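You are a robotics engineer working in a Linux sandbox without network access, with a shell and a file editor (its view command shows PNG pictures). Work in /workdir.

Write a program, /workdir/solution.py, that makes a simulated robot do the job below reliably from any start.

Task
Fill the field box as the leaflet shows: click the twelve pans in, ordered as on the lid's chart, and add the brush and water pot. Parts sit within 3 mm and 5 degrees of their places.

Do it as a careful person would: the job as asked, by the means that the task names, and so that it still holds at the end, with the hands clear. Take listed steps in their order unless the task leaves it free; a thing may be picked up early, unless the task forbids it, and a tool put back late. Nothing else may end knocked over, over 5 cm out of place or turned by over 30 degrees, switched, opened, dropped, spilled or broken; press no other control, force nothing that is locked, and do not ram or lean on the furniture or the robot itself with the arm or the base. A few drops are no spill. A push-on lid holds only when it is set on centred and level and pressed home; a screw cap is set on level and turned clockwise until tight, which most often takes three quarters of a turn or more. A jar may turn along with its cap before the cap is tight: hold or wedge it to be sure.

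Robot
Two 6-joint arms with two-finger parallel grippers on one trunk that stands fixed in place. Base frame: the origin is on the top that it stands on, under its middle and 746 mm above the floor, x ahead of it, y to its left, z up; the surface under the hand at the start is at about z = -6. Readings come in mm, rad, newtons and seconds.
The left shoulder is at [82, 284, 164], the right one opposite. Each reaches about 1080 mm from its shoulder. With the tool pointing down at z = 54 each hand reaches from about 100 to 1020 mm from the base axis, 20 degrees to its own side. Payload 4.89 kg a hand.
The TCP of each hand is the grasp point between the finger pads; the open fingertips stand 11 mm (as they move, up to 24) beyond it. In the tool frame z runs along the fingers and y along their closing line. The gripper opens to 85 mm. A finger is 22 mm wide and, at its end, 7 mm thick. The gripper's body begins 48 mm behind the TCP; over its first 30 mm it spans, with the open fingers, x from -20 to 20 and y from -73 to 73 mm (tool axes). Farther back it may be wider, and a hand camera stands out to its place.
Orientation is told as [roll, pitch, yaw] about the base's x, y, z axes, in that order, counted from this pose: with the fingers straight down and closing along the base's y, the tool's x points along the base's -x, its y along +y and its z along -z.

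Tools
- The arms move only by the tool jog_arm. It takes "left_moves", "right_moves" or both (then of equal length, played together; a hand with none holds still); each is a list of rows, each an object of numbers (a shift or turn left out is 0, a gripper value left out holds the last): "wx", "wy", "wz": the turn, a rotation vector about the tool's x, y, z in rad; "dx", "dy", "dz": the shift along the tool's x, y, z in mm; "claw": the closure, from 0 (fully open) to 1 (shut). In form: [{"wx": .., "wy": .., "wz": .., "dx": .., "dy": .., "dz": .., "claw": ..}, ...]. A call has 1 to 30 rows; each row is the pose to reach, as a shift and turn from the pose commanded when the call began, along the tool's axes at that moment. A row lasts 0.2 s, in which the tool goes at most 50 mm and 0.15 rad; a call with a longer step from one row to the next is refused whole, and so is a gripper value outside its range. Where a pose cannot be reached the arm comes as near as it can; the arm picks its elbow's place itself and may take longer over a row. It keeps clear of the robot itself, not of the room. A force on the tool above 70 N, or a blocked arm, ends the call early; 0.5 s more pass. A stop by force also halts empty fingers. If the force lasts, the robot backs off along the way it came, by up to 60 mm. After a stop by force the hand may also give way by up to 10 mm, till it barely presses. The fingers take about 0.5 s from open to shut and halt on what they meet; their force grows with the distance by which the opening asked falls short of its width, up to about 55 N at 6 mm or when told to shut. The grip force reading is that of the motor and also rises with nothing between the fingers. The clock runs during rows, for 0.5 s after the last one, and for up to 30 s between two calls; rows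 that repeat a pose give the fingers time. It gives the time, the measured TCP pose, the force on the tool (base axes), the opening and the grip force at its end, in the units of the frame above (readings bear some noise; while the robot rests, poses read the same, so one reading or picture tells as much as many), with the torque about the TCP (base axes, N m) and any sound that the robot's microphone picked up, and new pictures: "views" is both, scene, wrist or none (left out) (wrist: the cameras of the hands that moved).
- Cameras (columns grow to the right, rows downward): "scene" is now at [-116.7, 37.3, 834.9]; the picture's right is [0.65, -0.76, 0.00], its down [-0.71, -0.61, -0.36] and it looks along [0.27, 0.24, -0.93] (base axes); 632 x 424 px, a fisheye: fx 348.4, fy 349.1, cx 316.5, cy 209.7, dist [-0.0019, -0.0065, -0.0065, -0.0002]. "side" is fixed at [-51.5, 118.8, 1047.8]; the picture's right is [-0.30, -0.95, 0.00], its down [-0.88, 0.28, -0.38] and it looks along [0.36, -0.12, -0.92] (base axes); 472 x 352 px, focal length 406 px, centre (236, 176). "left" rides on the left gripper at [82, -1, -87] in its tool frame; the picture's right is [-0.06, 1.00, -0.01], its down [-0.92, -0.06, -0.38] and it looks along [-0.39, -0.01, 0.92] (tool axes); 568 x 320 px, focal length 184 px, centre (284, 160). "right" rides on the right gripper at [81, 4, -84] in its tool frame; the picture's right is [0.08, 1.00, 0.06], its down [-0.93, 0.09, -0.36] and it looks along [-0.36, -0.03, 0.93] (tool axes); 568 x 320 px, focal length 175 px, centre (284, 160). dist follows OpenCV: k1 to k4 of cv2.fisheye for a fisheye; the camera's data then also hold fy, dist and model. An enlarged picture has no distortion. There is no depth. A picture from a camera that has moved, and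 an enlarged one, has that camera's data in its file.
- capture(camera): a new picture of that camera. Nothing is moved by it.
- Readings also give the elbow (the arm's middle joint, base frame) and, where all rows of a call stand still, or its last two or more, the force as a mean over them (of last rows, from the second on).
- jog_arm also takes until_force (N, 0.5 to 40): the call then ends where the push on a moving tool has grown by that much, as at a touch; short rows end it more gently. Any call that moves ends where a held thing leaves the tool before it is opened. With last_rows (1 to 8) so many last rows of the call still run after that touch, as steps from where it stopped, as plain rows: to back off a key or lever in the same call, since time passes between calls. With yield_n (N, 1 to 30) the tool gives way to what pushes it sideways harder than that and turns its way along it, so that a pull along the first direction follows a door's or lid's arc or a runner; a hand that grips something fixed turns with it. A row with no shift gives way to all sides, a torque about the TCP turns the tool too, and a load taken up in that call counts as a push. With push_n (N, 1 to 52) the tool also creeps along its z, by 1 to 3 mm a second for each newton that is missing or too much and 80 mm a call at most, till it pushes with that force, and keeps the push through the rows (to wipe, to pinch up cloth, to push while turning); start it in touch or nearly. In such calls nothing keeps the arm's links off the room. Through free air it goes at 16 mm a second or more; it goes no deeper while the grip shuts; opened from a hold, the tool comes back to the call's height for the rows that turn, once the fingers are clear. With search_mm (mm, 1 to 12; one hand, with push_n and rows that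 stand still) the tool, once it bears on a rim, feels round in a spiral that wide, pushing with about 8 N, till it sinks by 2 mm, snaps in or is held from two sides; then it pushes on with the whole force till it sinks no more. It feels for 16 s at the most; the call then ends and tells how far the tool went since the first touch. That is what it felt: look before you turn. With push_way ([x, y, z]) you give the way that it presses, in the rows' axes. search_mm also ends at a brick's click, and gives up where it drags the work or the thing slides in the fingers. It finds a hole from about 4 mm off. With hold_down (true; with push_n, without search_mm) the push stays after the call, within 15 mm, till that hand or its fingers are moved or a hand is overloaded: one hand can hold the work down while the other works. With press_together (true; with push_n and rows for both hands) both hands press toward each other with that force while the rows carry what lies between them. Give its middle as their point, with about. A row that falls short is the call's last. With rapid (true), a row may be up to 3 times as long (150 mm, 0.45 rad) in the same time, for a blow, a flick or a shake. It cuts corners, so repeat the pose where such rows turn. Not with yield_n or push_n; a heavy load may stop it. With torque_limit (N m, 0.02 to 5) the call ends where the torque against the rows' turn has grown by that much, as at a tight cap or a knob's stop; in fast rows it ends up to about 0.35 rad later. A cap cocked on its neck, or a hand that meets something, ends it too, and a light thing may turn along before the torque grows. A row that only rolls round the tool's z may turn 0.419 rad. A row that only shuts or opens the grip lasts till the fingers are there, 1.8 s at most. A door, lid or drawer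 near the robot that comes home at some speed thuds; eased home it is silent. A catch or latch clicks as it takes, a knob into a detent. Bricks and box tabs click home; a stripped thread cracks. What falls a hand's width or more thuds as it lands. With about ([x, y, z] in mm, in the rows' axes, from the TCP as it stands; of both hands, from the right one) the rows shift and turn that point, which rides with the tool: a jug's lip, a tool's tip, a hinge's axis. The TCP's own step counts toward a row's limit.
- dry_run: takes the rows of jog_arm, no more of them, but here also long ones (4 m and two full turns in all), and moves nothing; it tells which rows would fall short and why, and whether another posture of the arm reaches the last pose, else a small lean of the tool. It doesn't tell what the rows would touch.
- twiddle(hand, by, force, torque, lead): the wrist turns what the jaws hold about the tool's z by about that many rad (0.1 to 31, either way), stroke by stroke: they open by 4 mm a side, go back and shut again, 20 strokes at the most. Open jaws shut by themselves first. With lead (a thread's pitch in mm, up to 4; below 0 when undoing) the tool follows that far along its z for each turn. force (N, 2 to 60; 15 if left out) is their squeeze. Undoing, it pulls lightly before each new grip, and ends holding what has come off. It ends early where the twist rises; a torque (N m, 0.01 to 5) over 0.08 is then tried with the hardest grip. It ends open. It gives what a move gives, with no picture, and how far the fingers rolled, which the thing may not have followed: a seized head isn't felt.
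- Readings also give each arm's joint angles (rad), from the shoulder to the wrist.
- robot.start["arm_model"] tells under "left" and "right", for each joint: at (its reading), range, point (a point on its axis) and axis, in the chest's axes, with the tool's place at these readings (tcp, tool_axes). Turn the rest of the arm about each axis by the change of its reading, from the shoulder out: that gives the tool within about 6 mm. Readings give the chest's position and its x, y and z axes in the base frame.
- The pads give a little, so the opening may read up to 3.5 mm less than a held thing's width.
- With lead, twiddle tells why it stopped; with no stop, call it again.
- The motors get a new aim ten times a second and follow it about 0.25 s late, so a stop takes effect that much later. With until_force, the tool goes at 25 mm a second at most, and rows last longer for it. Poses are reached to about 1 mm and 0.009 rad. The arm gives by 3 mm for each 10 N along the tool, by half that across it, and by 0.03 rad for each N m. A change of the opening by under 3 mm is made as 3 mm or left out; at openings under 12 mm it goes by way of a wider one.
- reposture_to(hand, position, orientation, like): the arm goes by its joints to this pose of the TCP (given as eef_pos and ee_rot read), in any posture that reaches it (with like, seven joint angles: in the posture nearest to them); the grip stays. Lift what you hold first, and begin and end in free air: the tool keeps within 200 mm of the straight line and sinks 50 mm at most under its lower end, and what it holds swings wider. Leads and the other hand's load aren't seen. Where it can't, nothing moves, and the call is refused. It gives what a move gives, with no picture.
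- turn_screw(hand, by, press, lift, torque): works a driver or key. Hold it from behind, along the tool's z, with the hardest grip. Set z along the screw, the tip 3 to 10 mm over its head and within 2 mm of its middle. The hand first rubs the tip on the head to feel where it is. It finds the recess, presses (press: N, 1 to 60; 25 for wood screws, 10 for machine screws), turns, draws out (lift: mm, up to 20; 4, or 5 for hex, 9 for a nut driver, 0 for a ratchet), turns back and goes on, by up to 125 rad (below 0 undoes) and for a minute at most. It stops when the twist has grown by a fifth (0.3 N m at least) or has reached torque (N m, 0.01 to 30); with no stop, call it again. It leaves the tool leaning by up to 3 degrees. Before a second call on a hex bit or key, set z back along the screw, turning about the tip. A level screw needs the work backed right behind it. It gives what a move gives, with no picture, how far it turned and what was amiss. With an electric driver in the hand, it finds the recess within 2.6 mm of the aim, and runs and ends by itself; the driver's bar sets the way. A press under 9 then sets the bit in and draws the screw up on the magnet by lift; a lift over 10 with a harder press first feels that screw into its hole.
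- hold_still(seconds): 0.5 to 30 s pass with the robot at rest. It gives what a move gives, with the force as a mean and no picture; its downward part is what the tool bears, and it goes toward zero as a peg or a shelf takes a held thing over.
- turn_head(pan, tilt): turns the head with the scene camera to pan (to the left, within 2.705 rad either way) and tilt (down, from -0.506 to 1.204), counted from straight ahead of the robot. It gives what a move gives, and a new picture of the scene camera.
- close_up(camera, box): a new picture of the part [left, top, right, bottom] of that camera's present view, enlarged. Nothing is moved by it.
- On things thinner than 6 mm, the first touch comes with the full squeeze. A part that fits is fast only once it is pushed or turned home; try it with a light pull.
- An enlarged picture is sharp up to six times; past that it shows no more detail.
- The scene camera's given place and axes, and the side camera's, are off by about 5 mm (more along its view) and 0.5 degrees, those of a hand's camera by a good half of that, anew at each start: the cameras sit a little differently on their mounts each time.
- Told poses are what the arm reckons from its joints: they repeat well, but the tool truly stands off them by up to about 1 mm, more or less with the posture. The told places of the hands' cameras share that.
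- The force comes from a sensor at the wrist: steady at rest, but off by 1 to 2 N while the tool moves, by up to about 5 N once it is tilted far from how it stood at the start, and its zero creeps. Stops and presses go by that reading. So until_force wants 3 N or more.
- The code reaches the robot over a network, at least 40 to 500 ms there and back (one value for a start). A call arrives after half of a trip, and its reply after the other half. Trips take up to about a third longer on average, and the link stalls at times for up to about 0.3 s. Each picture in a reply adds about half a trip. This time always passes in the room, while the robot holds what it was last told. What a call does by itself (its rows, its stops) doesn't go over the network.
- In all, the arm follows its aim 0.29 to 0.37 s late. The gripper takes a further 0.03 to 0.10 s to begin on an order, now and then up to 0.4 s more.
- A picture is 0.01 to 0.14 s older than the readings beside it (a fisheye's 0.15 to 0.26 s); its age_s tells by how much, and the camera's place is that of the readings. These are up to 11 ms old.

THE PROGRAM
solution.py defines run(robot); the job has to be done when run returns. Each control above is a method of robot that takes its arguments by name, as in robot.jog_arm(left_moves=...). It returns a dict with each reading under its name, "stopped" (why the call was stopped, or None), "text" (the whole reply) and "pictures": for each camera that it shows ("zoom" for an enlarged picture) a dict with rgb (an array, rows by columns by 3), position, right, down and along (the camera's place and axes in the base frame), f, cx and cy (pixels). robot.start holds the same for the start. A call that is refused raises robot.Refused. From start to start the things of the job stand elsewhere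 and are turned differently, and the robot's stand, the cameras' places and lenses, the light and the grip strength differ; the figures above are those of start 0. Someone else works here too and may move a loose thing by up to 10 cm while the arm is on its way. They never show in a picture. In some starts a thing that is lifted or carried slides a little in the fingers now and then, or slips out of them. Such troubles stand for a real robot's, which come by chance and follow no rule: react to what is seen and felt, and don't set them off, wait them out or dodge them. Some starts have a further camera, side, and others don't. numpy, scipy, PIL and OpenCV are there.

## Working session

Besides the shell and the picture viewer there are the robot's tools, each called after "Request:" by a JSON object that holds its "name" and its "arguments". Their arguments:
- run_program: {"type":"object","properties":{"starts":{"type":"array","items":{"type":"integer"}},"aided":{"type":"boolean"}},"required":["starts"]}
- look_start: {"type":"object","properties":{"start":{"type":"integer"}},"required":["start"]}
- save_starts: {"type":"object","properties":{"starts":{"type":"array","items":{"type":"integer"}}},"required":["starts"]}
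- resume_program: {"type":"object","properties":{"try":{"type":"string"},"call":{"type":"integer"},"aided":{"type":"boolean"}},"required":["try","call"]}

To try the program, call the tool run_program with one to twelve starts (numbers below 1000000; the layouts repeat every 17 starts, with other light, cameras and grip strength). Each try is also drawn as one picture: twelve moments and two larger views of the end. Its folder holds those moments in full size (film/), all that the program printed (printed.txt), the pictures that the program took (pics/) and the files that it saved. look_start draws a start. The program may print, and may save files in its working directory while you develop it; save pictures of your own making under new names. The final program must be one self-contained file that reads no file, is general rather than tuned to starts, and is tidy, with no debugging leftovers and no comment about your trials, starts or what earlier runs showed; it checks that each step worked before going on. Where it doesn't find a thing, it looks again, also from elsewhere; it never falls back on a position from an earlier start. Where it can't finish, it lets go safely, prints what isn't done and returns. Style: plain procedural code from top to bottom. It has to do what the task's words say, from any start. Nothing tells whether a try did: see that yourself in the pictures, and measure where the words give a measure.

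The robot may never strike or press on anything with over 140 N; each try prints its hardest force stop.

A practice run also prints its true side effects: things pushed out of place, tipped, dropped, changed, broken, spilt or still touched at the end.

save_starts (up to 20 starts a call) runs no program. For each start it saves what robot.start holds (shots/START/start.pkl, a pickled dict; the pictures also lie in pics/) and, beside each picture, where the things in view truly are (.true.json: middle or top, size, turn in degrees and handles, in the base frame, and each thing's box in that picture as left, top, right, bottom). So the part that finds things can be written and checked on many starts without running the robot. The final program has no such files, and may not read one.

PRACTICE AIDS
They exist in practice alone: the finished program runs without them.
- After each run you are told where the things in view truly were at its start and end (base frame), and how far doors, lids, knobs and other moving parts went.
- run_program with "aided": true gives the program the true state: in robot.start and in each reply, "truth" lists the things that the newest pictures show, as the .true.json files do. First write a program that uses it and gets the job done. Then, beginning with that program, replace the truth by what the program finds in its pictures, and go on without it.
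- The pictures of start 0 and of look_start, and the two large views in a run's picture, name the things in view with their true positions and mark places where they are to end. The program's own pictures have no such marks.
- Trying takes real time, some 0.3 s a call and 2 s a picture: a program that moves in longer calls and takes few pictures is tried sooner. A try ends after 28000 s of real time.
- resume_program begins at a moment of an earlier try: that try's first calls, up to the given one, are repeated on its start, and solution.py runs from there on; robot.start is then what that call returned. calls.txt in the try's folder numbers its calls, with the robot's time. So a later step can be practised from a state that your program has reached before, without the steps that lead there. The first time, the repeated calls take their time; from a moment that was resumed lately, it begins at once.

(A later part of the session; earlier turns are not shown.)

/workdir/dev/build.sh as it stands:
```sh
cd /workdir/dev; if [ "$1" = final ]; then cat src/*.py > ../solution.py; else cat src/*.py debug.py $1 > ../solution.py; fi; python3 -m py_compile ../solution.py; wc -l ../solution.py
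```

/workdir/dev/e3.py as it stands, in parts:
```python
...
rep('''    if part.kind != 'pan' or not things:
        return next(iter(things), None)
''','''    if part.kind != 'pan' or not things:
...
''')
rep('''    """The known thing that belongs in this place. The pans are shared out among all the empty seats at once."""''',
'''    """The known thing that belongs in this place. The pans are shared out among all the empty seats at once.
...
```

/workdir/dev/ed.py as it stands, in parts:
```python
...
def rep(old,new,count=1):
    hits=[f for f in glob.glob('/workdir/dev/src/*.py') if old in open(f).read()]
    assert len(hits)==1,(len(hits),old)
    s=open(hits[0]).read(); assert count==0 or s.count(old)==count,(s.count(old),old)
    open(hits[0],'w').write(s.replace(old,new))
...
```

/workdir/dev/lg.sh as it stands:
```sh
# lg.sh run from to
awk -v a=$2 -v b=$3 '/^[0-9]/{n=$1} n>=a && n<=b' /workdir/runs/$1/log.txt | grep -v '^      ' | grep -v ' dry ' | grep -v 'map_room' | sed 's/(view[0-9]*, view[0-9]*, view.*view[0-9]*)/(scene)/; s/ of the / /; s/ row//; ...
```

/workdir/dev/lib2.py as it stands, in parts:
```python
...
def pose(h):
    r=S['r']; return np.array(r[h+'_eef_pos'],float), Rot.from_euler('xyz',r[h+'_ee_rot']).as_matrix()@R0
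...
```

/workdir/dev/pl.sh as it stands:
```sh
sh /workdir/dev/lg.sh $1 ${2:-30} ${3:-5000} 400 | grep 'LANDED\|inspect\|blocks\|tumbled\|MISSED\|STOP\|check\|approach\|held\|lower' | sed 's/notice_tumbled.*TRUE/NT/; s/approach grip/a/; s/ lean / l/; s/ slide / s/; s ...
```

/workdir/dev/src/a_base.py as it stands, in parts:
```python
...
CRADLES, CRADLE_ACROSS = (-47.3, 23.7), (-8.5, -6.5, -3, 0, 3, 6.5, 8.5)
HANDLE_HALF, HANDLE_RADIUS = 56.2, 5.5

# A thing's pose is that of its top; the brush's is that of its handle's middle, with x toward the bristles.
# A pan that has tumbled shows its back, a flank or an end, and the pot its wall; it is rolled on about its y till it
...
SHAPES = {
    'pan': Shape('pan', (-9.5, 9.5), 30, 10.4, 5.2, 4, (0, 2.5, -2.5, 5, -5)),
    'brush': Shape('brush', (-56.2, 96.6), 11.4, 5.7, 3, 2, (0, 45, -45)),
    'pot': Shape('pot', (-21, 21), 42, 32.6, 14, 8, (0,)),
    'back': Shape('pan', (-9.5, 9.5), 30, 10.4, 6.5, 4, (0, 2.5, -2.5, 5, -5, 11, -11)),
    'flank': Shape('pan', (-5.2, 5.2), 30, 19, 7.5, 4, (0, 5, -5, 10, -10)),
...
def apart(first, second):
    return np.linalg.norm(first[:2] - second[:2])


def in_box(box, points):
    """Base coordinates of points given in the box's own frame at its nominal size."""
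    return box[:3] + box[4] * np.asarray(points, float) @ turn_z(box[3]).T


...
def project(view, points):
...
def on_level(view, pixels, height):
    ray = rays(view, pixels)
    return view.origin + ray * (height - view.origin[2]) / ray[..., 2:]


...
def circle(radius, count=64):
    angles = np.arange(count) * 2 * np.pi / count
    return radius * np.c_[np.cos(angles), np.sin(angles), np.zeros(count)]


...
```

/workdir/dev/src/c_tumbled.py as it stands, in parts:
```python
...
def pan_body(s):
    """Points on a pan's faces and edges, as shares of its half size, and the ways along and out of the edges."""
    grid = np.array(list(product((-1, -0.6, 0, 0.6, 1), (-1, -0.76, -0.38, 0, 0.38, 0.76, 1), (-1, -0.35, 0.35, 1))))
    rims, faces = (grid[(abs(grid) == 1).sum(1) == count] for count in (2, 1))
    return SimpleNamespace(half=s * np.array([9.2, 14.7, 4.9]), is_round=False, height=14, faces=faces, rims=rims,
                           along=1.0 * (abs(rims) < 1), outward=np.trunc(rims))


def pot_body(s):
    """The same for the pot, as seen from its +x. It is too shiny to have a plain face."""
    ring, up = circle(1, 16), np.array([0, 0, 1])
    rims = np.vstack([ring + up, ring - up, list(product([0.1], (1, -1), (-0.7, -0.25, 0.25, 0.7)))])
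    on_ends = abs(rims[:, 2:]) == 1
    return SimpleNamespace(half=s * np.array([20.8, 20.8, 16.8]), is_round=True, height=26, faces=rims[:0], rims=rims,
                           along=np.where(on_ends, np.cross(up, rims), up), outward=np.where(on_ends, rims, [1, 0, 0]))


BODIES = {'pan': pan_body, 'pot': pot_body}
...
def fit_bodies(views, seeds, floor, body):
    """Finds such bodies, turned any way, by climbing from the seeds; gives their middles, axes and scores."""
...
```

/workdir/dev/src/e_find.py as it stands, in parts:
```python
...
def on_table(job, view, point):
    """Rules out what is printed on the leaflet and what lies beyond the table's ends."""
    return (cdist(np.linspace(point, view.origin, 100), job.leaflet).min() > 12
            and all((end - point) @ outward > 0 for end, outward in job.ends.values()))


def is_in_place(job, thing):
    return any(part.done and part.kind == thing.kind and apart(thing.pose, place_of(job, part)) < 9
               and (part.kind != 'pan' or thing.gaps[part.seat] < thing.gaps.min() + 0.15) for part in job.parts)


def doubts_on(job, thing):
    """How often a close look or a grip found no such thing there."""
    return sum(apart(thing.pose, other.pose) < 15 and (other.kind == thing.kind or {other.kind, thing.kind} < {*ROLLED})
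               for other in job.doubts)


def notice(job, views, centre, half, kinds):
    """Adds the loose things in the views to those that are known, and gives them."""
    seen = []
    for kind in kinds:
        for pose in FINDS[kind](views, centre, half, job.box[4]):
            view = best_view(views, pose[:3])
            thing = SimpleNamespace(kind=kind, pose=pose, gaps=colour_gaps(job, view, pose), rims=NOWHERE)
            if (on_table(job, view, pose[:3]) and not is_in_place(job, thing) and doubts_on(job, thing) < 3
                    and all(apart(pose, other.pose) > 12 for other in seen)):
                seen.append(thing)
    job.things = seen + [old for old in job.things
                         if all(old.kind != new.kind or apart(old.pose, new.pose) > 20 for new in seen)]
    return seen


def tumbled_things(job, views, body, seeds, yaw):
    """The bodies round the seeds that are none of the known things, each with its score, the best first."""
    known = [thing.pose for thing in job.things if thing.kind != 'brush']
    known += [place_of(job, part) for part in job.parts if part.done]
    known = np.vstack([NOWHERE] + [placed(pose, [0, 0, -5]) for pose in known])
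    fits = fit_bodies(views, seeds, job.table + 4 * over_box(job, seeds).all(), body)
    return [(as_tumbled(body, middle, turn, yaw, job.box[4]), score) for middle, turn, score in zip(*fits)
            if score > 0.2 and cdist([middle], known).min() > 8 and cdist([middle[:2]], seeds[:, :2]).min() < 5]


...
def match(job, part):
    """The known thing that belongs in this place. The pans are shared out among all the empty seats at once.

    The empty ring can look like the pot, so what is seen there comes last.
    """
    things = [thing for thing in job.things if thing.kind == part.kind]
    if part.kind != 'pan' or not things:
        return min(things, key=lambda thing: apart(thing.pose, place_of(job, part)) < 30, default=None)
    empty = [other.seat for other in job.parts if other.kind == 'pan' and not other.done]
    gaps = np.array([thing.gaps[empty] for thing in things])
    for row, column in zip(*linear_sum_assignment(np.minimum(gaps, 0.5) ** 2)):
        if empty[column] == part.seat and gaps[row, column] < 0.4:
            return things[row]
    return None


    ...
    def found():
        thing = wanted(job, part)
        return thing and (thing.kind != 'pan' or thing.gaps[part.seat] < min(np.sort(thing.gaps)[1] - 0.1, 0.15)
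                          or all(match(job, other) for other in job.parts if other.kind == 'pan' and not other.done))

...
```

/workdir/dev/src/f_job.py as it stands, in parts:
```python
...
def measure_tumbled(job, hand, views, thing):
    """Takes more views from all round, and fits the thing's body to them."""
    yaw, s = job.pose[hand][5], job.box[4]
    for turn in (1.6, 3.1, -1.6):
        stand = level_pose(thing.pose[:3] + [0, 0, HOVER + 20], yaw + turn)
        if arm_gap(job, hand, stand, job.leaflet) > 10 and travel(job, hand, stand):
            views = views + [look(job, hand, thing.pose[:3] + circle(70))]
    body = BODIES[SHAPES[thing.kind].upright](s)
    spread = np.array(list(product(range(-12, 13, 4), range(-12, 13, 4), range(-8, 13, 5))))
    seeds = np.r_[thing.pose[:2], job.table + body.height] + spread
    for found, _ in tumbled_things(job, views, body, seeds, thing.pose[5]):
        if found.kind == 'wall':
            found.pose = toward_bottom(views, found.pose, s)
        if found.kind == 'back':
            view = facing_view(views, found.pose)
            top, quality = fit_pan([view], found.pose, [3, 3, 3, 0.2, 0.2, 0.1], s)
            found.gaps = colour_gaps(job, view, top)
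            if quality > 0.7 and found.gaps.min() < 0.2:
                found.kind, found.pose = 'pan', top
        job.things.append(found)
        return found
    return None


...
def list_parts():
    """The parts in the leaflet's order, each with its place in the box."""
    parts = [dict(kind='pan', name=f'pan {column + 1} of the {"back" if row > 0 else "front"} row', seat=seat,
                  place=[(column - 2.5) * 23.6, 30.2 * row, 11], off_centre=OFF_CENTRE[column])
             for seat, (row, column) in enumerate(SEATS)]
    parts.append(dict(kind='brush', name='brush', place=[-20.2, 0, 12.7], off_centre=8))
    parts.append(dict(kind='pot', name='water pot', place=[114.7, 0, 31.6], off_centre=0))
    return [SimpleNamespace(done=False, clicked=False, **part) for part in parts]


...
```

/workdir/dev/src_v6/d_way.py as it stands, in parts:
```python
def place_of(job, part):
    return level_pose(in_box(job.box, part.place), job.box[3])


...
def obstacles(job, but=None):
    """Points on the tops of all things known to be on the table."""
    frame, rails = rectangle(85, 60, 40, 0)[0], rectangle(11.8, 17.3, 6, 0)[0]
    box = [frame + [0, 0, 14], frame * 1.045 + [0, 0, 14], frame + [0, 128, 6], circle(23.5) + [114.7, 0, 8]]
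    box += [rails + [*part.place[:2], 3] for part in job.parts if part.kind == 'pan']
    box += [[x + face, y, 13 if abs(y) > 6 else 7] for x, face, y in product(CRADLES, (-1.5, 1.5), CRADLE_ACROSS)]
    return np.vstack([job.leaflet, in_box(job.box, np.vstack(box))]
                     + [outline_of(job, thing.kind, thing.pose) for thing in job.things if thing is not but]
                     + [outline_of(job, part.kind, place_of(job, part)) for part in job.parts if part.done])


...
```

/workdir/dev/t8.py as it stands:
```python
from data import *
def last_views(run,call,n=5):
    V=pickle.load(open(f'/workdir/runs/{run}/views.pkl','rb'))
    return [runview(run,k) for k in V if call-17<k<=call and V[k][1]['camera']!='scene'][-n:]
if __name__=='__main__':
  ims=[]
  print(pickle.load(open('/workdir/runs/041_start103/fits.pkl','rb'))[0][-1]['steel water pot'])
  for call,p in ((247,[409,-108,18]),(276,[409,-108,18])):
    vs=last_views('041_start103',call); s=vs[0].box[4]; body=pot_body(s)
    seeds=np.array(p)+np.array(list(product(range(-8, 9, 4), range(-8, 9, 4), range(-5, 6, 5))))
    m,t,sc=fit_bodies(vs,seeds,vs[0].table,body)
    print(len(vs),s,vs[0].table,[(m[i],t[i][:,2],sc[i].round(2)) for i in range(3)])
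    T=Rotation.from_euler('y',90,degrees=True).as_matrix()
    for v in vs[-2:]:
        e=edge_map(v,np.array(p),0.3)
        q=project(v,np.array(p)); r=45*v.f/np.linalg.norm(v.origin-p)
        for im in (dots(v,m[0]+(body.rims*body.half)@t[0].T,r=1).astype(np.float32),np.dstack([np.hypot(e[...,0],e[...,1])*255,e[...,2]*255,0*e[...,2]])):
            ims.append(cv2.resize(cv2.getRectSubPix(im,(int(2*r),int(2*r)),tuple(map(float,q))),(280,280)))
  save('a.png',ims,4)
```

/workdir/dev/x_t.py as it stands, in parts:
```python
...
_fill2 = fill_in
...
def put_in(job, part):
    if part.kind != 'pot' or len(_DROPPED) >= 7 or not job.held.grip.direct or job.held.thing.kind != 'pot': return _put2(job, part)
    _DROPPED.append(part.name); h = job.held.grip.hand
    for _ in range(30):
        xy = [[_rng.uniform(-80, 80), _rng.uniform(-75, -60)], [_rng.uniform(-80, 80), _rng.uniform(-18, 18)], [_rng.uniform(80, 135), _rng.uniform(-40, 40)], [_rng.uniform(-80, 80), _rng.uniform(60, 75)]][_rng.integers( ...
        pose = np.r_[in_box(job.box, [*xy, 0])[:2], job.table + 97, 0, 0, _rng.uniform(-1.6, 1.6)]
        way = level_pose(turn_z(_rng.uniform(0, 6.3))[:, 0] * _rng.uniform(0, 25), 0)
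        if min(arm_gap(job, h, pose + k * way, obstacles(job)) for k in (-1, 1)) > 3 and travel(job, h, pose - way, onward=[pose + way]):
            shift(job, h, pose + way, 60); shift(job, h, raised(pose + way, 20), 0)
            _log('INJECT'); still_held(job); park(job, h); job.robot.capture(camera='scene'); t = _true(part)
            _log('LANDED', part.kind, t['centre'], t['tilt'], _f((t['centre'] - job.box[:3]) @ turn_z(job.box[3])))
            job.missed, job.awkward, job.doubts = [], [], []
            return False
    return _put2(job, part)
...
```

View /workdir/dev/a.png

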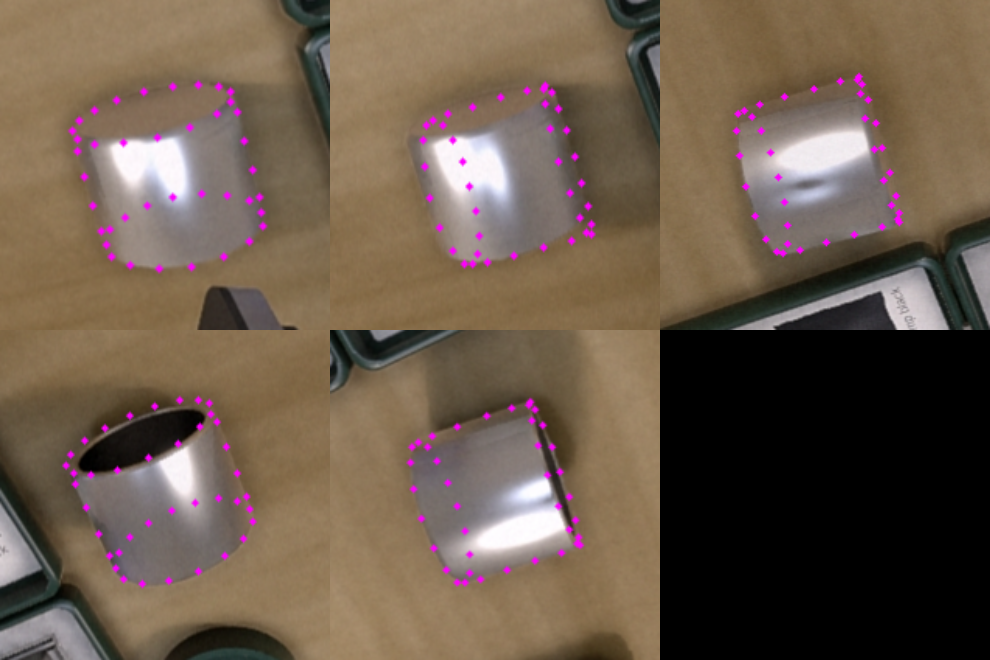

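```bash
cd /workdir/dev; cat > t9.py <<'E'
from t8 import *
for call,p in ((247,[410.6,-108]),(276,[418.6,-106]),(123,[287,-117]),(80,[325,-100]),(97,[325,-100]),(162,[325,-100]),(218,[325,-100]),(97,[290,-115]),(115,[290,-115]),(162,[315,-50])):
    vs=last_views('041_start103',call); s=vs[0].box[4]; body=pot_body(s)
    seeds=np.r_[p,vs[0].table+26]+np.array(list(product(range(-12, 13, 4), range(-12, 13, 4), range(-8, 13, 5))))
    m,t,sc=fit_bodies(vs,seeds,vs[0].table,body)
    print(call,len(vs),*[f'{m[i]} {t[i][:,2]} {sc[i]:.2f} |' for i in range(2)])
E
python3 t9.py
```

```text
247 5 [ 410.5  -107.89   18.03] [1.   0.   0.01] 0.42 | [ 413.11 -106.24   17.05] [ 0.02 -1.   -0.01] 0.25 |
276 5 [ 409.53 -107.76   17.78] [-1.    0.01  0.06] 0.38 | [ 411.71 -111.65   17.49] [-1.   -0.03 -0.06] 0.31 |
123 5 [ 286.15 -117.01   14.48] [-0.09 -0.01  1.  ] 0.35 | [ 283.68 -118.8    18.83] [-0.14 -0.02  0.99] 0.28 |
80 5 [334.05 -99.29  18.84] [-0.99 -0.11  0.04] 0.19 | [ 333.2  -100.94   22.95] [-0.99 -0.11  0.07] 0.19 |
97 5 [ 328.23 -100.31   17.13] [1.   0.02 0.04] 0.16 | [326.16 -98.41  12.91] [-0.02 -0.01  1.  ] 0.16 |
162 5 [321.37 -94.07  14.1 ] [-0.08  0.    1.  ] 0.24 | [325.56 -99.53  13.91] [0.02 0.   1.  ] 0.22 |
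218 5 [ 321.93 -100.12   12.84] [-0.    0.01  1.  ] 0.27 | [ 324.35 -100.1    14.23] [-0.08  0.02  1.  ] 0.23 |
97 5 [ 287.38 -116.66   20.92] [-0.35 -0.13  0.93] 0.39 | [ 287.61 -116.88   20.63] [-0.37 -0.12  0.92] 0.38 |
115 5 [ 286.95 -116.64   20.08] [-0.32 -0.12  0.94] 0.39 | [ 286.96 -116.4    21.59] [-0.36 -0.13  0.92] 0.33 |
162 5 [295.53 -41.59  18.71] [ 0.11 -0.99  0.05] 0.22 | [296.18 -49.13  19.18] [-0.07  1.   -0.03] 0.19 |
```

```bash
cd /workdir/dev; cat ed.py; python3 - <<'E'
from ed import *
rep("""    return SimpleNamespace(half=s * np.array([9.2, 14.7, 4.9]), is_round=False, height=14, faces=faces, rims=rims,
                           along=1.0 * (abs(rims) < 1), outward=np.trunc(rims))""","""    return SimpleNamespace(half=s * np.array([9.2, 14.7, 4.9]), is_round=False, height=14, least_score=0.2,
                           faces=faces, rims=rims, along=1.0 * (abs(rims) < 1), outward=np.trunc(rims))""")
rep("""    return SimpleNamespace(half=s * np.array([20.8, 20.8, 16.8]), is_round=True, height=26, faces=rims[:0], rims=rims,
                           along=np.where(on_ends, np.cross(up, rims), up), outward=np.where(on_ends, rims, [1, 0, 0]))""","""    along, outward = np.where(on_ends, np.cross(up, rims), up), np.where(on_ends, rims, [1, 0, 0])
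    return SimpleNamespace(half=s * np.array([20.8, 20.8, 16.8]), is_round=True, height=26, least_score=0.29,
                           faces=rims[:0], rims=rims, along=along, outward=outward)""")
rep("""            if score > 0.2 and cdist([middle], known).min() > 8 and cdist([middle[:2]], seeds[:, :2]).min() < 5]""","""            if score > body.least_score and cdist([middle], known).min() > 8
            and cdist([middle[:2]], seeds[:, :2]).min() < 5]""")
E
python3 mkres.py 039_start103 7; sh build.sh x_t.py
```

```text
import glob
def rep(old,new,count=1):
    hits=[f for f in glob.glob('/workdir/dev/src/*.py') if old in open(f).read()]
    assert len(hits)==1,(len(hits),old)
    s=open(hits[0]).read(); assert count==0 or s.count(old)==count,(s.count(old),old)
    open(hits[0],'w').write(s.replace(old,new))
def fn(name,new):
    import re
    for f in glob.glob('/workdir/dev/src/*.py'):
        s=open(f).read(); m=re.search(r'^def '+name+r'\(.*?(?=\n\n\n|\n?\Z)',s,flags=re.S|re.M)
        if m:
            open(f,'w').write(s[:m.start()]+new.strip('\n')+s[m.end():] if new.strip() else s[:m.start()-3]+s[m.end():] if m.start()>3 else s[:m.start()]+s[m.end()+3:]); return
    raise KeyError(name)
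resume at 705
1593 ../solution.py
```

Request:
{"name": "resume_program", "arguments": {"try": "039_start103", "call": 705, "aided": true}}

```text
start 103: the program ran to its end; ended at 3329 s after 1545 calls; force stops 0; side effects: none; picture: runs/042_start103/film.png
truly, at the start (base frame, mm): field box middle [317.0, -16.0, 7.0], turned -84.0 degrees; travel brush middle [376.0, 241.0, 13.0], turned 29.0 degrees; steel water pot middle [328.0, -352.0, 20.0], turned 167.0 degrees; primrose paint pan middle [167.0, -103.0, 2.0], turned 154.0 degrees; marigold paint pan middle [289.0, -254.0, 8.0], turned 100.0 degrees; vermilion paint pan middle [301.0, -303.0, 8.0], turned -54.0 degrees; magenta paint pan middle [364.0, -310.0, 8.0], turned 151.0 degrees; violet paint pan middle [230.0, 364.0, 2.0], turned -106.0 degrees; cobalt paint pan middle [353.0, 184.0, 8.0], turned 171.0 degrees; turquoise paint pan middle [104.0, -62.0, 2.0], turned -45.0 degrees; leaf green paint pan middle [297.0, 248.0, 8.0], turned 94.0 degrees; buff paint pan middle [468.0, -214.0, 2.0], turned 146.0 degrees; sepia paint pan middle [350.0, -246.0, 8.0], turned 21.0 degrees; slate paint pan middle [207.0, 188.0, 8.0], turned 5.0 degrees; lamp black paint pan middle [459.0, 168.0, 2.0], turned 22.0 degrees; field box leaflet middle [615.0, 15.0, 129.0], turned -88.0 degrees
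truly, at the end (base frame, mm): field box middle [317.0, -12.0, 7.0], turned -85.0 degrees; travel brush middle [314.0, 14.0, 14.0], turned -86.0 degrees; steel water pot middle [392.0, 123.0, 30.0], turned 31.0 degrees; primrose paint pan middle [339.0, 73.0, 8.0], turned -85.0 degrees; marigold paint pan middle [341.0, 50.0, 8.0], turned 95.0 degrees; vermilion paint pan middle [343.0, 27.0, 8.0], turned -85.0 degrees; magenta paint pan middle [345.0, 4.0, 8.0], turned 95.0 degrees; violet paint pan middle [347.0, -19.0, 8.0], turned -85.0 degrees; cobalt paint pan middle [349.0, -42.0, 8.0], turned 95.0 degrees; turquoise paint pan middle [280.0, 68.0, 8.0], turned 96.0 degrees; leaf green paint pan middle [282.0, 44.0, 8.0], turned 95.0 degrees; buff paint pan middle [284.0, 21.0, 8.0], turned 95.0 degrees; sepia paint pan middle [286.0, -2.0, 8.0], turned 95.0 degrees; slate paint pan middle [288.0, -25.0, 8.0], turned -85.0 degrees; lamp black paint pan middle [291.0, -48.0, 8.0], turned 95.0 degrees
truly, parts that move: field box lid turns from 0 (shut) to 180 (open) degrees: 180 at the start, 180 to 180 on the way, 180 at the end
Trouble: the water pot would not go in
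Trouble: the water pot would not go in
Trouble: the water pot would not go in
Not in place: water pot
```

```bash
cd /workdir; sh dev/pl.sh 042_start103 | head -90
```

```text
49 inspect pot[300.2 -364.0 37.3 0 0 0] E[0.2 0.0 2.0] -166 tilt 0 
51 a right w41 0.00 l0 s0 sp 10 rise 0 True 
53 lower 300.2 -364.0 > -0.44 
62 LANDED pot [272.0, 45.0, 34.0] 91 [-35.2 -40.3 31.1]
70 inspect None 
70 MISSED
98 inspect None (3.1s)
98 MISSED
126 inspect None (3.1s)
126 MISSED
136 blocks (view130) 418 (wall[275.6 45.9 44.1 -0 -0.080 0.120] E[5.2 1.0 -10.5] -92 tilt 91, 0.47)
136 NT [('steel', [272.0, 45.0, 34.0], 91)]
154 blocks (scene) 245 (wall[271.9 45.0 54.3 -0 -0.032 0.159] E[0.6 0.1 -0.3] -90 tilt 91, 0.29)
154 inspect wall[271.9 45.0 54.3 0 0 0.159] E[-0.1 0.0 -0.3] -90 tilt 91 (3.2s)
156 a left w41 0.16 l-0.35 s-5 sp 10 rise 0 True 
158 lower 263.8 43.7 > -0.30 
163 lower 317.2 199.7 > 12.08 
173 inspect pot[305.1 198.4 36.2 0 0 0] E[-0.9 0.4 1.9] -78 tilt 0 
175 a left w41 0.00 l0 s0 sp 10 rise 0 True 
177 lower 305.1 198.4 > -0.44 
186 LANDED pot [330.0, -7.0, 34.0] 15 [21.4 13.3 31.1]
202 inspect pot[340.2 -4.4 42.2 0 0 0] E[10.2 2.6 -7.1] -43 tilt 15 
204 a right w41 0.00 l0 s0 sp 10 rise 0 True 
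206 lower 340.2 -4.4 > 0.06 
215 LANDED pot [472.0, 95.0, 23.0] 18 [-68.7 163.2 20.1]
233 inspect None (3.1s)
233 MISSED
260 inspect None (3.1s)
260 MISSED
279 inspect pot[473.2 92.6 36.6 0 0 0] E[1.2 -2.4 -1.7] 14 tilt 18 (2.0s)
281 a left w41 0.00 l0 s0 sp 10 rise 0 True 
283 lower 473.2 92.6 > -0.54 
292 LANDED pot [392.0, 123.0, 30.0] 83 [-103.1 85.7 27.1]
310 inspect None (3.2s)
310 MISSED
337 inspect None (3.2s)
337 MISSED
366 inspect None (3.0s)
366 MISSED
377 blocks (view375) 488 (wall[399.1 124.1 42.8 0 -0.047 -1.009] E[7.6 0.2 -7.7] -89 tilt 83, 0.34)
377 NT [('steel', [392.0, 123.0, 30.0], 83)]
395 blocks (scene) 245 (wall[393.8 121.5 50.1 -0 0.134 -0.911] E[0.1 0.7 -0.4] -83 tilt 83, 0.44)
395 inspect wall[393.8 121.5 50.1 -0 0.134 -0.911] E[0.1 0.7 -0.4] -83 tilt 83 
397 a left w41 -0.79 l-0.7 s0 sp 10 rise 0 False 
413 blocks (scene) 245 (wall[393.6 121.6 50.5 -0 0.116 -0.932] E[0.2 0.5 -0.0] -84 tilt 83, 0.44)
413 inspect wall[393.6 121.6 50.5 0 0 -0.932] E[1.6 -1.4 -0.1] -84 tilt 83 
415 a left w41 -0.91 l-0.35 s-5 sp 4 rise 0 True 
431 blocks (scene) 245 (wall[394.0 121.5 49.6 -0 0.132 -0.923] E[0.4 0.6 -0.8] -84 tilt 83, 0.40)
431 inspect wall[394.0 121.5 49.6 -0 0.132 -0.923] E[0.4 0.6 -0.8] -84 tilt 83 
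433 a left w41 -0.93 l-0.35 s-5 sp 4 rise 0 True 
449 blocks (scene) 245 (wall[393.7 121.6 50.2 -0 0.122 -0.920] E[0.2 0.6 -0.3] -84 tilt 83, 0.44)
449 inspect wall[393.7 121.6 50.2 0 0 -0.920] E[1.7 -1.4 -0.4] -84 tilt 83 (3.3s)
451 a left w41 -0.92 l-0.35 s-5 sp 4 rise 0 True 
467 blocks (scene) 245 (wall[393.8 121.6 50.3 -0 0.122 -0.917] E[0.3 0.6 -0.2] -84 tilt 83, 0.44)
467 inspect wall[393.8 121.6 50.3 0 0 -0.917] E[1.8 -1.4 -0.3] -84 tilt 83 
469 a left w41 -0.92 l-0.35 s-5 sp 4 rise 0 True 
485 blocks (scene) 245 (wall[393.8 121.8 50.0 -0 0.127 -0.920] E[0.2 0.8 -0.4] -84 tilt 83, 0.41)
485 inspect wall[393.8 121.8 50.0 0 0 -0.920] E[1.8 -1.2 -0.6] -84 tilt 83 (3.2s)
487 a left w41 -0.92 l-0.35 s-5 sp 4 rise 0 True 
503 blocks (scene) 245 (wall[393.8 121.7 49.9 -0 0.114 -0.932] E[0.4 0.6 -0.6] -84 tilt 83, 0.43)
503 inspect wall[393.8 121.7 49.9 0 0 -0.932] E[1.8 -1.3 -0.7] -84 tilt 83 (3.2s)
505 a left w41 -0.92 l-0.35 s-5 sp 4 rise 0 True 
521 blocks (scene) 245 (wall[394.2 121.6 49.6 -0 0.123 -0.924] E[0.6 0.6 -0.8] -84 tilt 83, 0.41)
521 inspect wall[394.2 121.6 49.6 0 0 -0.924] E[2.2 -1.4 -1.0] -84 tilt 83 (3.2s)
523 a left w41 -0.93 l-0.35 s-5 sp 4 rise 0 True 
539 blocks (scene) 245 (wall[393.8 121.2 49.7 -0 0.136 -0.921] E[0.1 0.5 -0.7] -84 tilt 83, 0.40)
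539 inspect wall[393.8 121.2 49.7 -0 0.136 -0.921] E[0.1 0.5 -0.7] -84 tilt 83 (3.2s)
541 a left w41 -0.92 l-0.35 s-5 sp 4 rise 0 True 
557 blocks (scene) 245 (wall[393.7 121.5 50.1 -0 0.125 -0.920] E[0.2 0.5 -0.3] -84 tilt 83, 0.44)
557 inspect wall[393.7 121.5 50.1 0 0 -0.920] E[1.7 -1.5 -0.5] -84 tilt 83 (3.3s)
559 a left w41 -0.92 l-0.35 s-5 sp 4 rise 0 True 
575 blocks (scene) 245 (wall[393.7 121.5 50.1 -0 0.133 -0.901] E[-0.0 0.6 -0.4] -83 tilt 83, 0.40)
575 inspect wall[393.7 121.5 50.1 -0 0.133 -0.901] E[-0.0 0.6 -0.4] -83 tilt 83 
577 a left w41 -0.92 l0 s0 sp 4 rise 0 False 
593 blocks (scene) 245 (wall[393.6 121.7 50.1 -0 0.114 -0.913] E[0.1 0.6 -0.3] -83 tilt 83, 0.41)
593 inspect wall[393.6 121.7 50.1 0 0 -0.913] E[1.6 -1.3 -0.5] -83 tilt 83 
609 check None [True_, True_, True_, True_, True_, True_, True_, True_, True_, True_, True_, True_, True_] 
627 blocks (scene) 245 (wall[393.9 121.7 50.3 -0 0.119 -0.918] E[0.4 0.6 -0.2] -84 tilt 83, 0.42)
627 inspect wall[393.9 121.7 50.3 0 0 -0.918] E[1.9 -1.3 -0.3] -84 tilt 83 
629 a left w41 -0.91 l-0.35 s-5 sp 4 rise 0 True 
645 blocks (scene) 245 (wall[394.0 121.4 50.5 -0 0.142 -0.913] E[0.2 0.8 0.1] -83 tilt 83, 0.42)
645 inspect wall[394.0 121.4 50.5 -0 0.142 -0.913] E[0.2 0.8 0.1] -83 tilt 83 (3.1s)
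647 a left w41 -0.92 l0 s0 sp 4 rise 0 False 
663 blocks (scene) 245 (wall[393.8 121.7 49.6 -0 0.122 -0.924] E[0.3 0.7 -0.9] -84 tilt 83, 0.38)
663 inspect wall[393.8 121.7 49.6 0 0 -0.924] E[1.8 -1.3 -1.0] -84 tilt 83 
665 a left w41 -0.91 l-0.35 s-5 sp 4 rise 0 True 
681 blocks (scene) 245 (wall[393.8 121.7 50.4 -0 0.125 -0.917] E[0.3 0.7 -0.1] -84 tilt 83, 0.40)
681 inspect wall[393.8 121.7 50.4 0 0 -0.917] E[1.8 -1.3 -0.2] -84 tilt 83 
683 a left w41 -0.92 l-0.35 s-5 sp 4 rise 0 True 
699 blocks (scene) 245 (wall[393.9 121.5 49.9 -0 0.128 -0.916] E[0.3 0.6 -0.5] -83 tilt 83, 0.44)
```

```bash
cd /workdir; sh dev/lg.sh 042_start103 376 436 170
```

```text
377 follow_box (scene) -> True [315.0 13.2 2.9 -1.489 0.981] 
377 notice (view370) 0
377 blocks (view375) 488 (wall[399.1 124.1 42.8 0 -0.047 -1.009] ERR steel [7.6 0.2 -7.7] -89 tilt 83, 0.34)
377 notice_tumbled (view370) (wall[399.1 124.1 42.8 0 -0.047 -1.009] ERR steel [7.6 0.2 -7.7] -89 tilt 83) (2s) TRUE [('steel', [392.0, 123.0, 30.0], 83)]
379 approach grip left w41 yaw -1.01 lean -0.35 slide -5 sp 10 rise 0 True 
385 notice (view385) 1 
395 blocks (scene) 245 (wall[393.8 121.5 50.1 -0 0.134 -0.911] ERR steel [0.1 0.7 -0.4] -83 tilt 83, 0.44)
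395 inspect wall[393.8 121.5 50.1 -0 0.134 -0.911] ERR steel [0.1 0.7 -0.4] -83 tilt 83 
395 pick_up water pot wall[399.1 124.1 42.8 0 -0.047 -1.009] ERR steel [7.6 0.2 -7.7] -89 tilt 83 -> False 
397 approach grip left w41 yaw -0.79 lean -0.7 slide 0 sp 10 rise 0 False 
403 notice (view403) 0
413 blocks (scene) 245 (wall[393.6 121.6 50.5 -0 0.116 -0.932] ERR steel [0.2 0.5 -0.0] -84 tilt 83, 0.44)
413 inspect wall[393.6 121.6 50.5 0 0 -0.932] ERR steel [1.6 -1.4 -0.1] -84 tilt 83 
413 pick_up water pot pot[384.1 134.1 33.3 0 0 0] ERR steel [-7.9 11.1 -12.0] -31 tilt 83 -> False 
415 approach grip left w41 yaw -0.91 lean -0.35 slide -5 sp 4 rise 0 True 
421 notice (view421) 0
431 blocks (scene) 245 (wall[394.0 121.5 49.6 -0 0.132 -0.923] ERR steel [0.4 0.6 -0.8] -84 tilt 83, 0.40)
431 inspect wall[394.0 121.5 49.6 -0 0.132 -0.923] ERR steel [0.4 0.6 -0.8] -84 tilt 83 
431 pick_up water pot wall[393.8 121.5 50.1 -0 0.134 -0.911] ERR steel [0.1 0.7 -0.4] -83 tilt 83 -> False 
433 approach grip left w41 yaw -0.93 lean -0.35 slide -5 sp 4 rise 0 True 
```

```bash
cd /workdir/dev; python3 - <<'E'
from ed import *
rep("least_score=0.29","least_score=0.25")
rep("""                found.kind, found.pose = 'pan', top
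        job.things.append(found)
        return found
""","""                found.kind, found.pose = 'pan', top
        job.things = [found] + [other for other in job.things if kind == 'pan' or SHAPES[other.kind].upright != kind]
        return found
""")
rep("""    yaw, s = job.pose[hand][5], job.box[4]
    for turn in (1.6""","""    yaw, s, kind = job.pose[hand][5], job.box[4], SHAPES[thing.kind].upright
    for turn in (1.6""")
rep("""    body = BODIES[SHAPES[thing.kind].upright](s)
    spread""","""    body = BODIES[kind](s)
    spread""")
E
python3 mkres.py 039_start103 9; sh build.sh x_t.py; sed -i "s/^    return _put2(job, part)\n_ov/X/" mkres.py
```

```text
resume at 705
1593 ../solution.py
```

Request:
{"name": "resume_program", "arguments": {"try": "039_start103", "call": 705, "aided": true}}

```text
start 103: the program crashed; ended at 2658 s after 1100 calls; force stops 0; side effects: none; picture: runs/043_start103/film.png
truly, at the start (base frame, mm): field box middle [317.0, -16.0, 7.0], turned -84.0 degrees; travel brush middle [376.0, 241.0, 13.0], turned 29.0 degrees; steel water pot middle [328.0, -352.0, 20.0], turned 167.0 degrees; primrose paint pan middle [167.0, -103.0, 2.0], turned 154.0 degrees; marigold paint pan middle [289.0, -254.0, 8.0], turned 100.0 degrees; vermilion paint pan middle [301.0, -303.0, 8.0], turned -54.0 degrees; magenta paint pan middle [364.0, -310.0, 8.0], turned 151.0 degrees; violet paint pan middle [230.0, 364.0, 2.0], turned -106.0 degrees; cobalt paint pan middle [353.0, 184.0, 8.0], turned 171.0 degrees; turquoise paint pan middle [104.0, -62.0, 2.0], turned -45.0 degrees; leaf green paint pan middle [297.0, 248.0, 8.0], turned 94.0 degrees; buff paint pan middle [468.0, -214.0, 2.0], turned 146.0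 degrees; sepia paint pan middle [350.0, -246.0, 8.0], turned 21.0 degrees; slate paint pan middle [207.0, 188.0, 8.0], turned 5.0 degrees; lamp black paint pan middle [459.0, 168.0, 2.0], turned 22.0 degrees; field box leaflet middle [615.0, 15.0, 129.0], turned -88.0 degrees
truly, at the end (base frame, mm): field box middle [317.0, -12.0, 7.0], turned -85.0 degrees; travel brush middle [314.0, 13.0, 14.0], turned -85.0 degrees; steel water pot middle [203.0, 18.0, 18.0], turned -85.0 degrees; primrose paint pan middle [339.0, 73.0, 8.0], turned -85.0 degrees; marigold paint pan middle [341.0, 50.0, 8.0], turned 95.0 degrees; vermilion paint pan middle [343.0, 27.0, 8.0], turned -85.0 degrees; magenta paint pan middle [345.0, 4.0, 8.0], turned 95.0 degrees; violet paint pan middle [347.0, -19.0, 8.0], turned -85.0 degrees; cobalt paint pan middle [349.0, -42.0, 8.0], turned 95.0 degrees; turquoise paint pan middle [280.0, 68.0, 8.0], turned 96.0 degrees; leaf green paint pan middle [282.0, 44.0, 8.0], turned 95.0 degrees; buff paint pan middle [284.0, 21.0, 8.0], turned 95.0 degrees; sepia paint pan middle [286.0, -2.0, 8.0], turned 95.0 degrees; slate paint pan middle [288.0, -25.0, 8.0], turned -85.0 degrees; lamp black paint pan middle [290.0, -48.0, 8.0], turned 95.0 degrees; pan tray middle [297.0, 224.0, 6.0], turned -88.0 degrees
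truly, parts that move: field box lid turns from 0 (shut) to 180 (open) degrees: 180 at the start, 180 to 180 on the way, 180 at the end
Trouble: the water pot would not go in
Traceback (most recent call last):
  File "solution.py", line 1522, in run
    try: _run(robot)
         ~~~~^^^^^^^
  File "solution.py", line 1438, in run
    attempt(job, fill_in, part)
    ~~~~~~~^^^^^^^^^^^^^^^^^^^^
  File "solution.py", line 1424, in attempt
    step(job, *details)
    ~~~~^^^^^^^^^^^^^^^
  File "solution.py", line 1571, in fill_in
    if not part.done: _fill2(job, part)
                      ~~~~~~^^^^^^^^^^^
  File "solution.py", line 1474, in g
    t = _time.process_time(); r = fn(*a, **k); t = _time.process_time() - t
                                  ~~^^^^^^^^^
  File "solution.py", line 1389, in fill_in
    if pick_up(job, part, search(job, part)) and put_in(job, part):
                          ~~~~~~^^^^^^^^^^^
  File "solution.py", line 937, in search
    for views, centre, half in [] if found() else overviews(job):
                               ^^^^^^^^^^^^^^^^^^^^^^^^^^^^^^^^^
  File "solution.py", line 1592, in overviews
    if _OV[0] > 1: raise SystemError('lost')
                   ^^^^^^^^^^^^^^^^^^^^^^^^^
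SystemError: lost
```

```bash
cd /workdir; sh dev/pl.sh 043_start103 | grep -v 'MISSED\| a \(left\|right\) w41 0.00\|NT\|blocks (scene' | head -90
```

```text
49 inspect pot[300.2 -364.0 37.3 0 0 0] E[0.2 0.0 2.0] -166 tilt 0 
53 lower 300.2 -364.0 > 0.06 
62 LANDED pot [298.0, 15.0, 34.0] 13 [-3.2 -16.8 31.1]
70 inspect None (2.0s)
98 inspect pot[293.9 15.1 49.5 0 -0.224 0.011] E[-0.7 0.2 0.5] -171 tilt 13 
100 a left w41 -1.56 l0 s0 sp 10 rise 0 True 
102 lower 291.9 15.1 > -0.28 
112 LANDED pot [290.0, -166.0, 14.0] 0 [176.6 -39.6 11.1]
128 inspect pot[290.2 -165.6 30.3 0 0 0] E[0.2 0.4 1.0] 2 tilt 0 (2.0s)
130 a right w41 0.79 l0 s0 sp 10 rise 0 True 
132 lower 290.2 -165.6 > 0.66 
141 LANDED pot [285.0, -131.0, 14.0] 0 [141.3 -41.7 11.1]
159 inspect None (3.4s)
167 inspect pot[285.9 -130.2 31.3 0 0 0] E[0.9 0.8 2.0] 26 tilt 0 
169 a right w41 -1.57 l0 s0 sp 10 rise 0 True 
171 lower 285.9 -130.2 > 0.06 
181 LANDED pot [363.0, -94.0, 20.0] 27 [110.8 39.1 17.1]
199 inspect pot[318.5 -100.1 29.3 0 0 0.346] E[-44.5 -6.1 -6.0] -73 tilt 27 (3.3s)
201 a right w41 -1.23 l0 s0 sp 10 rise 0 True 
203 lower 318.5 -100.1 > 19.17 
224 inspect None (3.3s)
252 inspect None (3.3s)
280 inspect pot[322.9 -96.8 29.6 0 0 -1.159] E[-46.1 -2.8 -4.7] -159 tilt 21 (3.3s)
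282 a right w41 -1.94 l0.35 s0 sp 10 rise 0 False 
284 lower 321.8 -99.7 > 7.70 
305 inspect None (3.2s)
313 inspect pot[374.7 -91.6 31.7 0 0 0] E[-0.3 0.4 2.4] -95 tilt 0 
315 a right w41 -0.79 l0 s0 sp 10 rise 0 True 
317 lower 374.7 -91.6 > -0.14 
326 LANDED pot [429.0, 54.0, 18.0] 0 [-31.4 116.9 15.1]
344 inspect pot[325.6 -98.8 28.6 0 0 1.010] E[-103.4 -152.8 -4.7] -110 tilt 0 (3.2s)
346 a right w41 -1.35 l0 s0 sp 10 rise 0 True 
348 lower 325.6 -98.8 > -0.18 
370 inspect pot[321.3 -104.7 29.3 0 0 1.295] E[-107.7 -158.7 -4.0] -94 tilt 0 (3.2s)
372 a right w41 1.30 l0 s0 sp 10 rise 0 True 
374 lower 321.3 -104.7 > -0.21 
395 inspect pot[322.2 -100.4 29.1 0 0 1.260] E[-106.8 -154.4 -4.2] -96 tilt 0 (3.0s)
397 a right w41 2.05 l0 s0 sp 10 rise 0 True 
399 lower 322.2 -100.4 > 0.59 
420 inspect None (3.1s)
439 inspect pot[428.2 53.7 34.1 0 0 0] E[-0.8 -0.3 0.8] -168 tilt 0 
443 lower 428.2 53.7 > 0.26 
452 LANDED pot [462.0, -7.0, 22.0] 90 [32.1 144.8 19.1]
478 inspect pot[321.0 -98.8 29.0 0 0 -1.308] E[-141.0 -91.8 -8.3] 1 tilt 90 (3.5s)
480 a right w41 -1.31 l0 s0 sp 10 rise 0 True 
482 lower 321.0 -98.8 > -0.72 
504 inspect pot[324.3 -103.5 29.2 0 0 -1.283] E[-137.7 -96.5 -8.2] 2 tilt 90 (3.5s)
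506 a right w41 1.07 l0 s0 sp 10 rise 0 True 
508 lower 324.3 -103.5 > 0.02 
529 inspect None (3.3s)
557 inspect None 
586 inspect pot[324.9 -99.2 28.7 0 0 0.215] E[-137.1 -92.2 -8.6] 88 tilt 90 
588 a right w41 1.79 l0 s0 sp 10 rise 0 True 
590 lower 324.9 -99.2 > 0.54 
611 inspect None (3.3s)
641 inspect None 
695 blocks (view691) 527 (wall[273.0 -374.0 40.7 0 -0.244 -1.333] E[-187.9 -371.8 -1.3] -0 tilt 90, 0.27)
695 blocks (view693) 446 (wall[464.2 -6.6 42.4 -0 -0.040 0.179] E[3.0 0.5 -0.2] 86 tilt 90, 0.49)
695 blocks (view694) 412 (wall[463.7 -6.7 43.1 -0 -0.038 0.198] E[2.5 0.5 0.5] 87 tilt 90, 0.49)
713 inspect wall[463.4 -5.8 43.7 0 0 -2.918] E[1.4 1.2 1.1] -91 tilt 90 
715 a right w32 -1.35 l0 s0 sp 10 rise 0 False 
717 lower 463.4 -5.8 > 0.32 
722 lower 220.0 -140.4 > 6.64 
741 check None [True_, True_, True_, True_, True_, True_, True_, True_, True_, True_, True_, True_, True_] 
759 inspect wall[220.7 -129.9 38.2 0 0 3.140] E[1.7 1.1 -0.4] -90 tilt 90 
761 a right w41 3.14 l-0.35 s-5 sp 10 rise 0 True 
763 lower 228.9 -129.9 > -0.28 
774 lower 423.1 -119.8 > 7.22 
784 inspect pot[438.3 -119.3 30.3 0 0 0] E[0.3 0.7 1.0] 168 tilt 0 
786 a right w41 3.14 l0 s0 sp 10 rise 0 True 
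788 lower 438.3 -119.3 > 0.36 
798 LANDED pot [203.0, 18.0, 18.0] 90 [-13.5 -111.2 15.1]
824 inspect pot[321.3 -98.3 29.5 0 0 -1.557] E[118.3 -116.3 -3.8] -4 tilt 90 (3.6s)
826 a right w41 -1.56 l0 s0 sp 10 rise 0 True 
828 lower 321.3 -98.3 > -0.32 
850 inspect pot[323.8 -103.6 29.5 0 0 -1.186] E[120.8 -121.6 -3.8] 17 tilt 90 (3.6s)
852 a right w41 1.17 l0 s0 sp 10 rise 0 True 
854 lower 323.8 -103.6 > 0.07 
875 inspect pot[325.9 -99.3 29.0 0 0 -1.279] E[122.9 -117.3 -4.3] 12 tilt 90 (3.4s)
877 a right w41 1.86 l0 s0 sp 10 rise 0 True 
879 lower 325.9 -99.3 > 0.49 
900 inspect None (3.4s)
929 inspect None 
958 inspect pot[325.4 -99.1 28.7 0 0 0.385] E[122.4 -117.1 -4.7] 107 tilt 90 
960 a right w41 1.96 l0 s0 sp 10 rise 0 True 
962 lower 325.4 -99.1 > 0.62 
983 inspect pot[325.8 -98.2 28.9 0 0 0.781] E[122.8 -116.2 -4.4] 130 tilt 90 
985 a right w41 1.57 l0 s0 sp 10 rise 0 True 
987 lower 325.8 -98.2 > -0.23 
1008 inspect pot[326.1 -98.7 28.4 0 0 -0.094] E[123.1 -116.7 -4.9] 80 tilt 90 
```

```bash
cd /workdir; grep -h -A1 'notice (view' runs/043_start103/log.txt | grep 'pot\[' | cut -c1-40 | sort | uniq -c | sort -rn | head -30; grep 'blocks (scene\|blocks (view.*view' runs/043_start103/log.txt | sed 's/.*245 (//; s/ERR.*tilt//' | cut -c1-70; grep -h 'sight_box' runs/043_start103/log.txt | tail -1
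```

```text
      8       pot[309.0 -96.0 33.3 0.000 0.000 0
      2       pot[312.0 -98.0 33.3 0.000 0.000 0
      1 983    blocks (view971, view974, view977
      1 98    blocks (view85, view88, view91, vi
      1 958    blocks (view945, view948, view952
      1 929 inspect  right pot[309.0 -96.0 33.3 
      1 641 inspect  right pot[308.0 -98.0 33.3 
      1 586    blocks (view573, view576, view580
      1 557 inspect  right pot[309.0 -96.0 33.3 
      1 1084 inspect  right pot[321.8 -101.0 29.
      1 1058    blocks (view1045, view1048, view
      1 1033    blocks (view1020, view1023, view
      1 1008    blocks (view995, view998, view10
      1       pot[440.3 -119.3 33.3 0.000 0.000 
      1       pot[431.0 54.0 33.3 0.000 0.000 0.
      1       pot[429.0 54.0 33.3 0.000 0.000 0.
      1       pot[373.9 -90.8 33.3 0.000 0.000 0
      1       pot[332.3 -112.7 33.3 0.000 0.000 
      1       pot[331.8 -113.6 33.3 0.000 0.000 
      1       pot[330.3 -113.5 33.3 0.000 0.000 
      1       pot[328.6 -113.8 33.3 0.000 0.000 
      1       pot[328.0 -110.8 33.3 0.000 0.000 
      1       pot[327.5 -113.1 33.3 0.000 0.000 
      1       pot[326.3 -113.3 33.3 0.000 0.000 
      1       pot[322.9 -87.2 33.3 0.000 0.000 0
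      1       pot[321.9 -87.3 33.3 0.000 0.000 0
      1       pot[319.2 -88.4 33.3 0.000 0.000 0
      1       pot[317.9 -116.8 33.3 0.000 0.000 
      1       pot[313.9 -97.8 33.3 0.000 0.000 0
      1       pot[313.0 -98.0 33.3 0.000 0.000 0
pot[293.9 15.1 49.5 0.000 -0.224 0.011]  13, 0.38)
pot[318.5 -100.1 29.3 0.000 0.025 0.346]  27, 0.26)
pot[322.9 -96.8 29.6 0.000 0.039 -1.159]  21, 0.26)
pot[325.6 -98.8 28.6 0.000 -0.003 1.010]  0, 0.28)
pot[321.3 -104.7 29.3 -0.000 0.018 1.295]  0, 0.26)
pot[322.2 -100.4 29.1 0.000 0.025 1.260]  0, 0.26)
pot[321.0 -98.8 29.0 0.000 -0.021 -1.308]  90, 0.25)
pot[324.3 -103.5 29.2 0.000 0.028 -1.283]  90, 0.25)
pot[324.9 -99.2 28.7 -0.000 -0.008 0.215]  90, 0.26)
wall[463.4 -5.8 43.7 0.000 0.015 0.224]  90, 0.35)
wall[220.7 -129.9 38.2 0.000 -0.048 3.140]  90, 0.35)
pot[321.3 -98.3 29.5 0.000 -0.046 -1.557]  90, 0.25)
pot[323.8 -103.6 29.5 0.000 0.045 -1.186]  90, 0.27)
pot[325.9 -99.3 29.0 0.000 0.023 -1.279]  90, 0.27)
pot[325.4 -99.1 28.7 0.000 0.004 0.385]  90, 0.28)
pot[325.8 -98.2 28.9 0.000 0.016 0.781]  90, 0.26)
pot[326.1 -98.7 28.4 0.000 0.023 -0.094]  90, 0.26)
pot[321.9 -101.1 28.9 0.000 -0.001 -1.128]  90, 0.25)
pot[321.8 -101.0 29.2 0.000 0.016 -1.649]  90, 0.27)
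728 sight_box  right 3.14 100 85 -> view728 [315.0 13.6 2.9 -1.489 0.981] 
```

```bash
cd /workdir/dev; python3 - <<'E'
from ed import *
rep('''def doubts_on(job, thing):''','''def is_ring(job, view, thing):
    """The empty ring can look like the rim of a pot that stands in the line of sight to it."""
    seeming = on_level(view, project(view, in_box(job.box, [RING, 0, 3])), thing.pose[2])
    return thing.kind == 'pot' and apart(thing.pose, seeming) < 6


def doubts_on(job, thing):''')
rep("""            if (on_table(job, view, pose[:3]) and not is_in_place(job, thing) and doubts_on(job, thing) < 3
                    and all(apart(pose, other.pose) > 12 for other in seen)):""","""            if (on_table(job, view, pose[:3]) and not is_in_place(job, thing) and not is_ring(job, view, thing)
                    and doubts_on(job, thing) < 3 and all(apart(pose, other.pose) > 12 for other in seen)):""")
rep('''    """The known thing that belongs in this place. The pans are shared out among all the empty seats at once.

    The empty ring can look like the pot, so what is seen there comes last.
    """''','''    """The known thing that belongs in this place. The pans are shared out among all the empty seats at once."""''')
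rep("""        return min(things, key=lambda thing: apart(thing.pose, place_of(job, part)) < 30, default=None)""","""        return next(iter(things), None)""")
rep("""circle(23.5) + [114.7, 0, 8]""","""circle(23.5) + [RING, 0, 8]""")
rep("""place=[114.7, 0, 31.6]""","""place=[RING, 0, 31.6]""")
rep("""HANDLE_HALF, HANDLE_RADIUS = 56.2, 5.5
""","""HANDLE_HALF, HANDLE_RADIUS = 56.2, 5.5
RING = 114.7
""")
s=open('mkres.py').read()
s=s.replace("""            job.missed, job.awkward, job.doubts = [], [], []
            return False""","""            job.missed, job.awkward, job.doubts = [], [], []; _OV[0] = 0
            _fill2(job, part)
            return False""")
open('mkres.py','w').write(s)
E
python3 mkres.py 039_start103 10; sh build.sh x_t.py
```

```text
resume at 705
1598 ../solution.py
```

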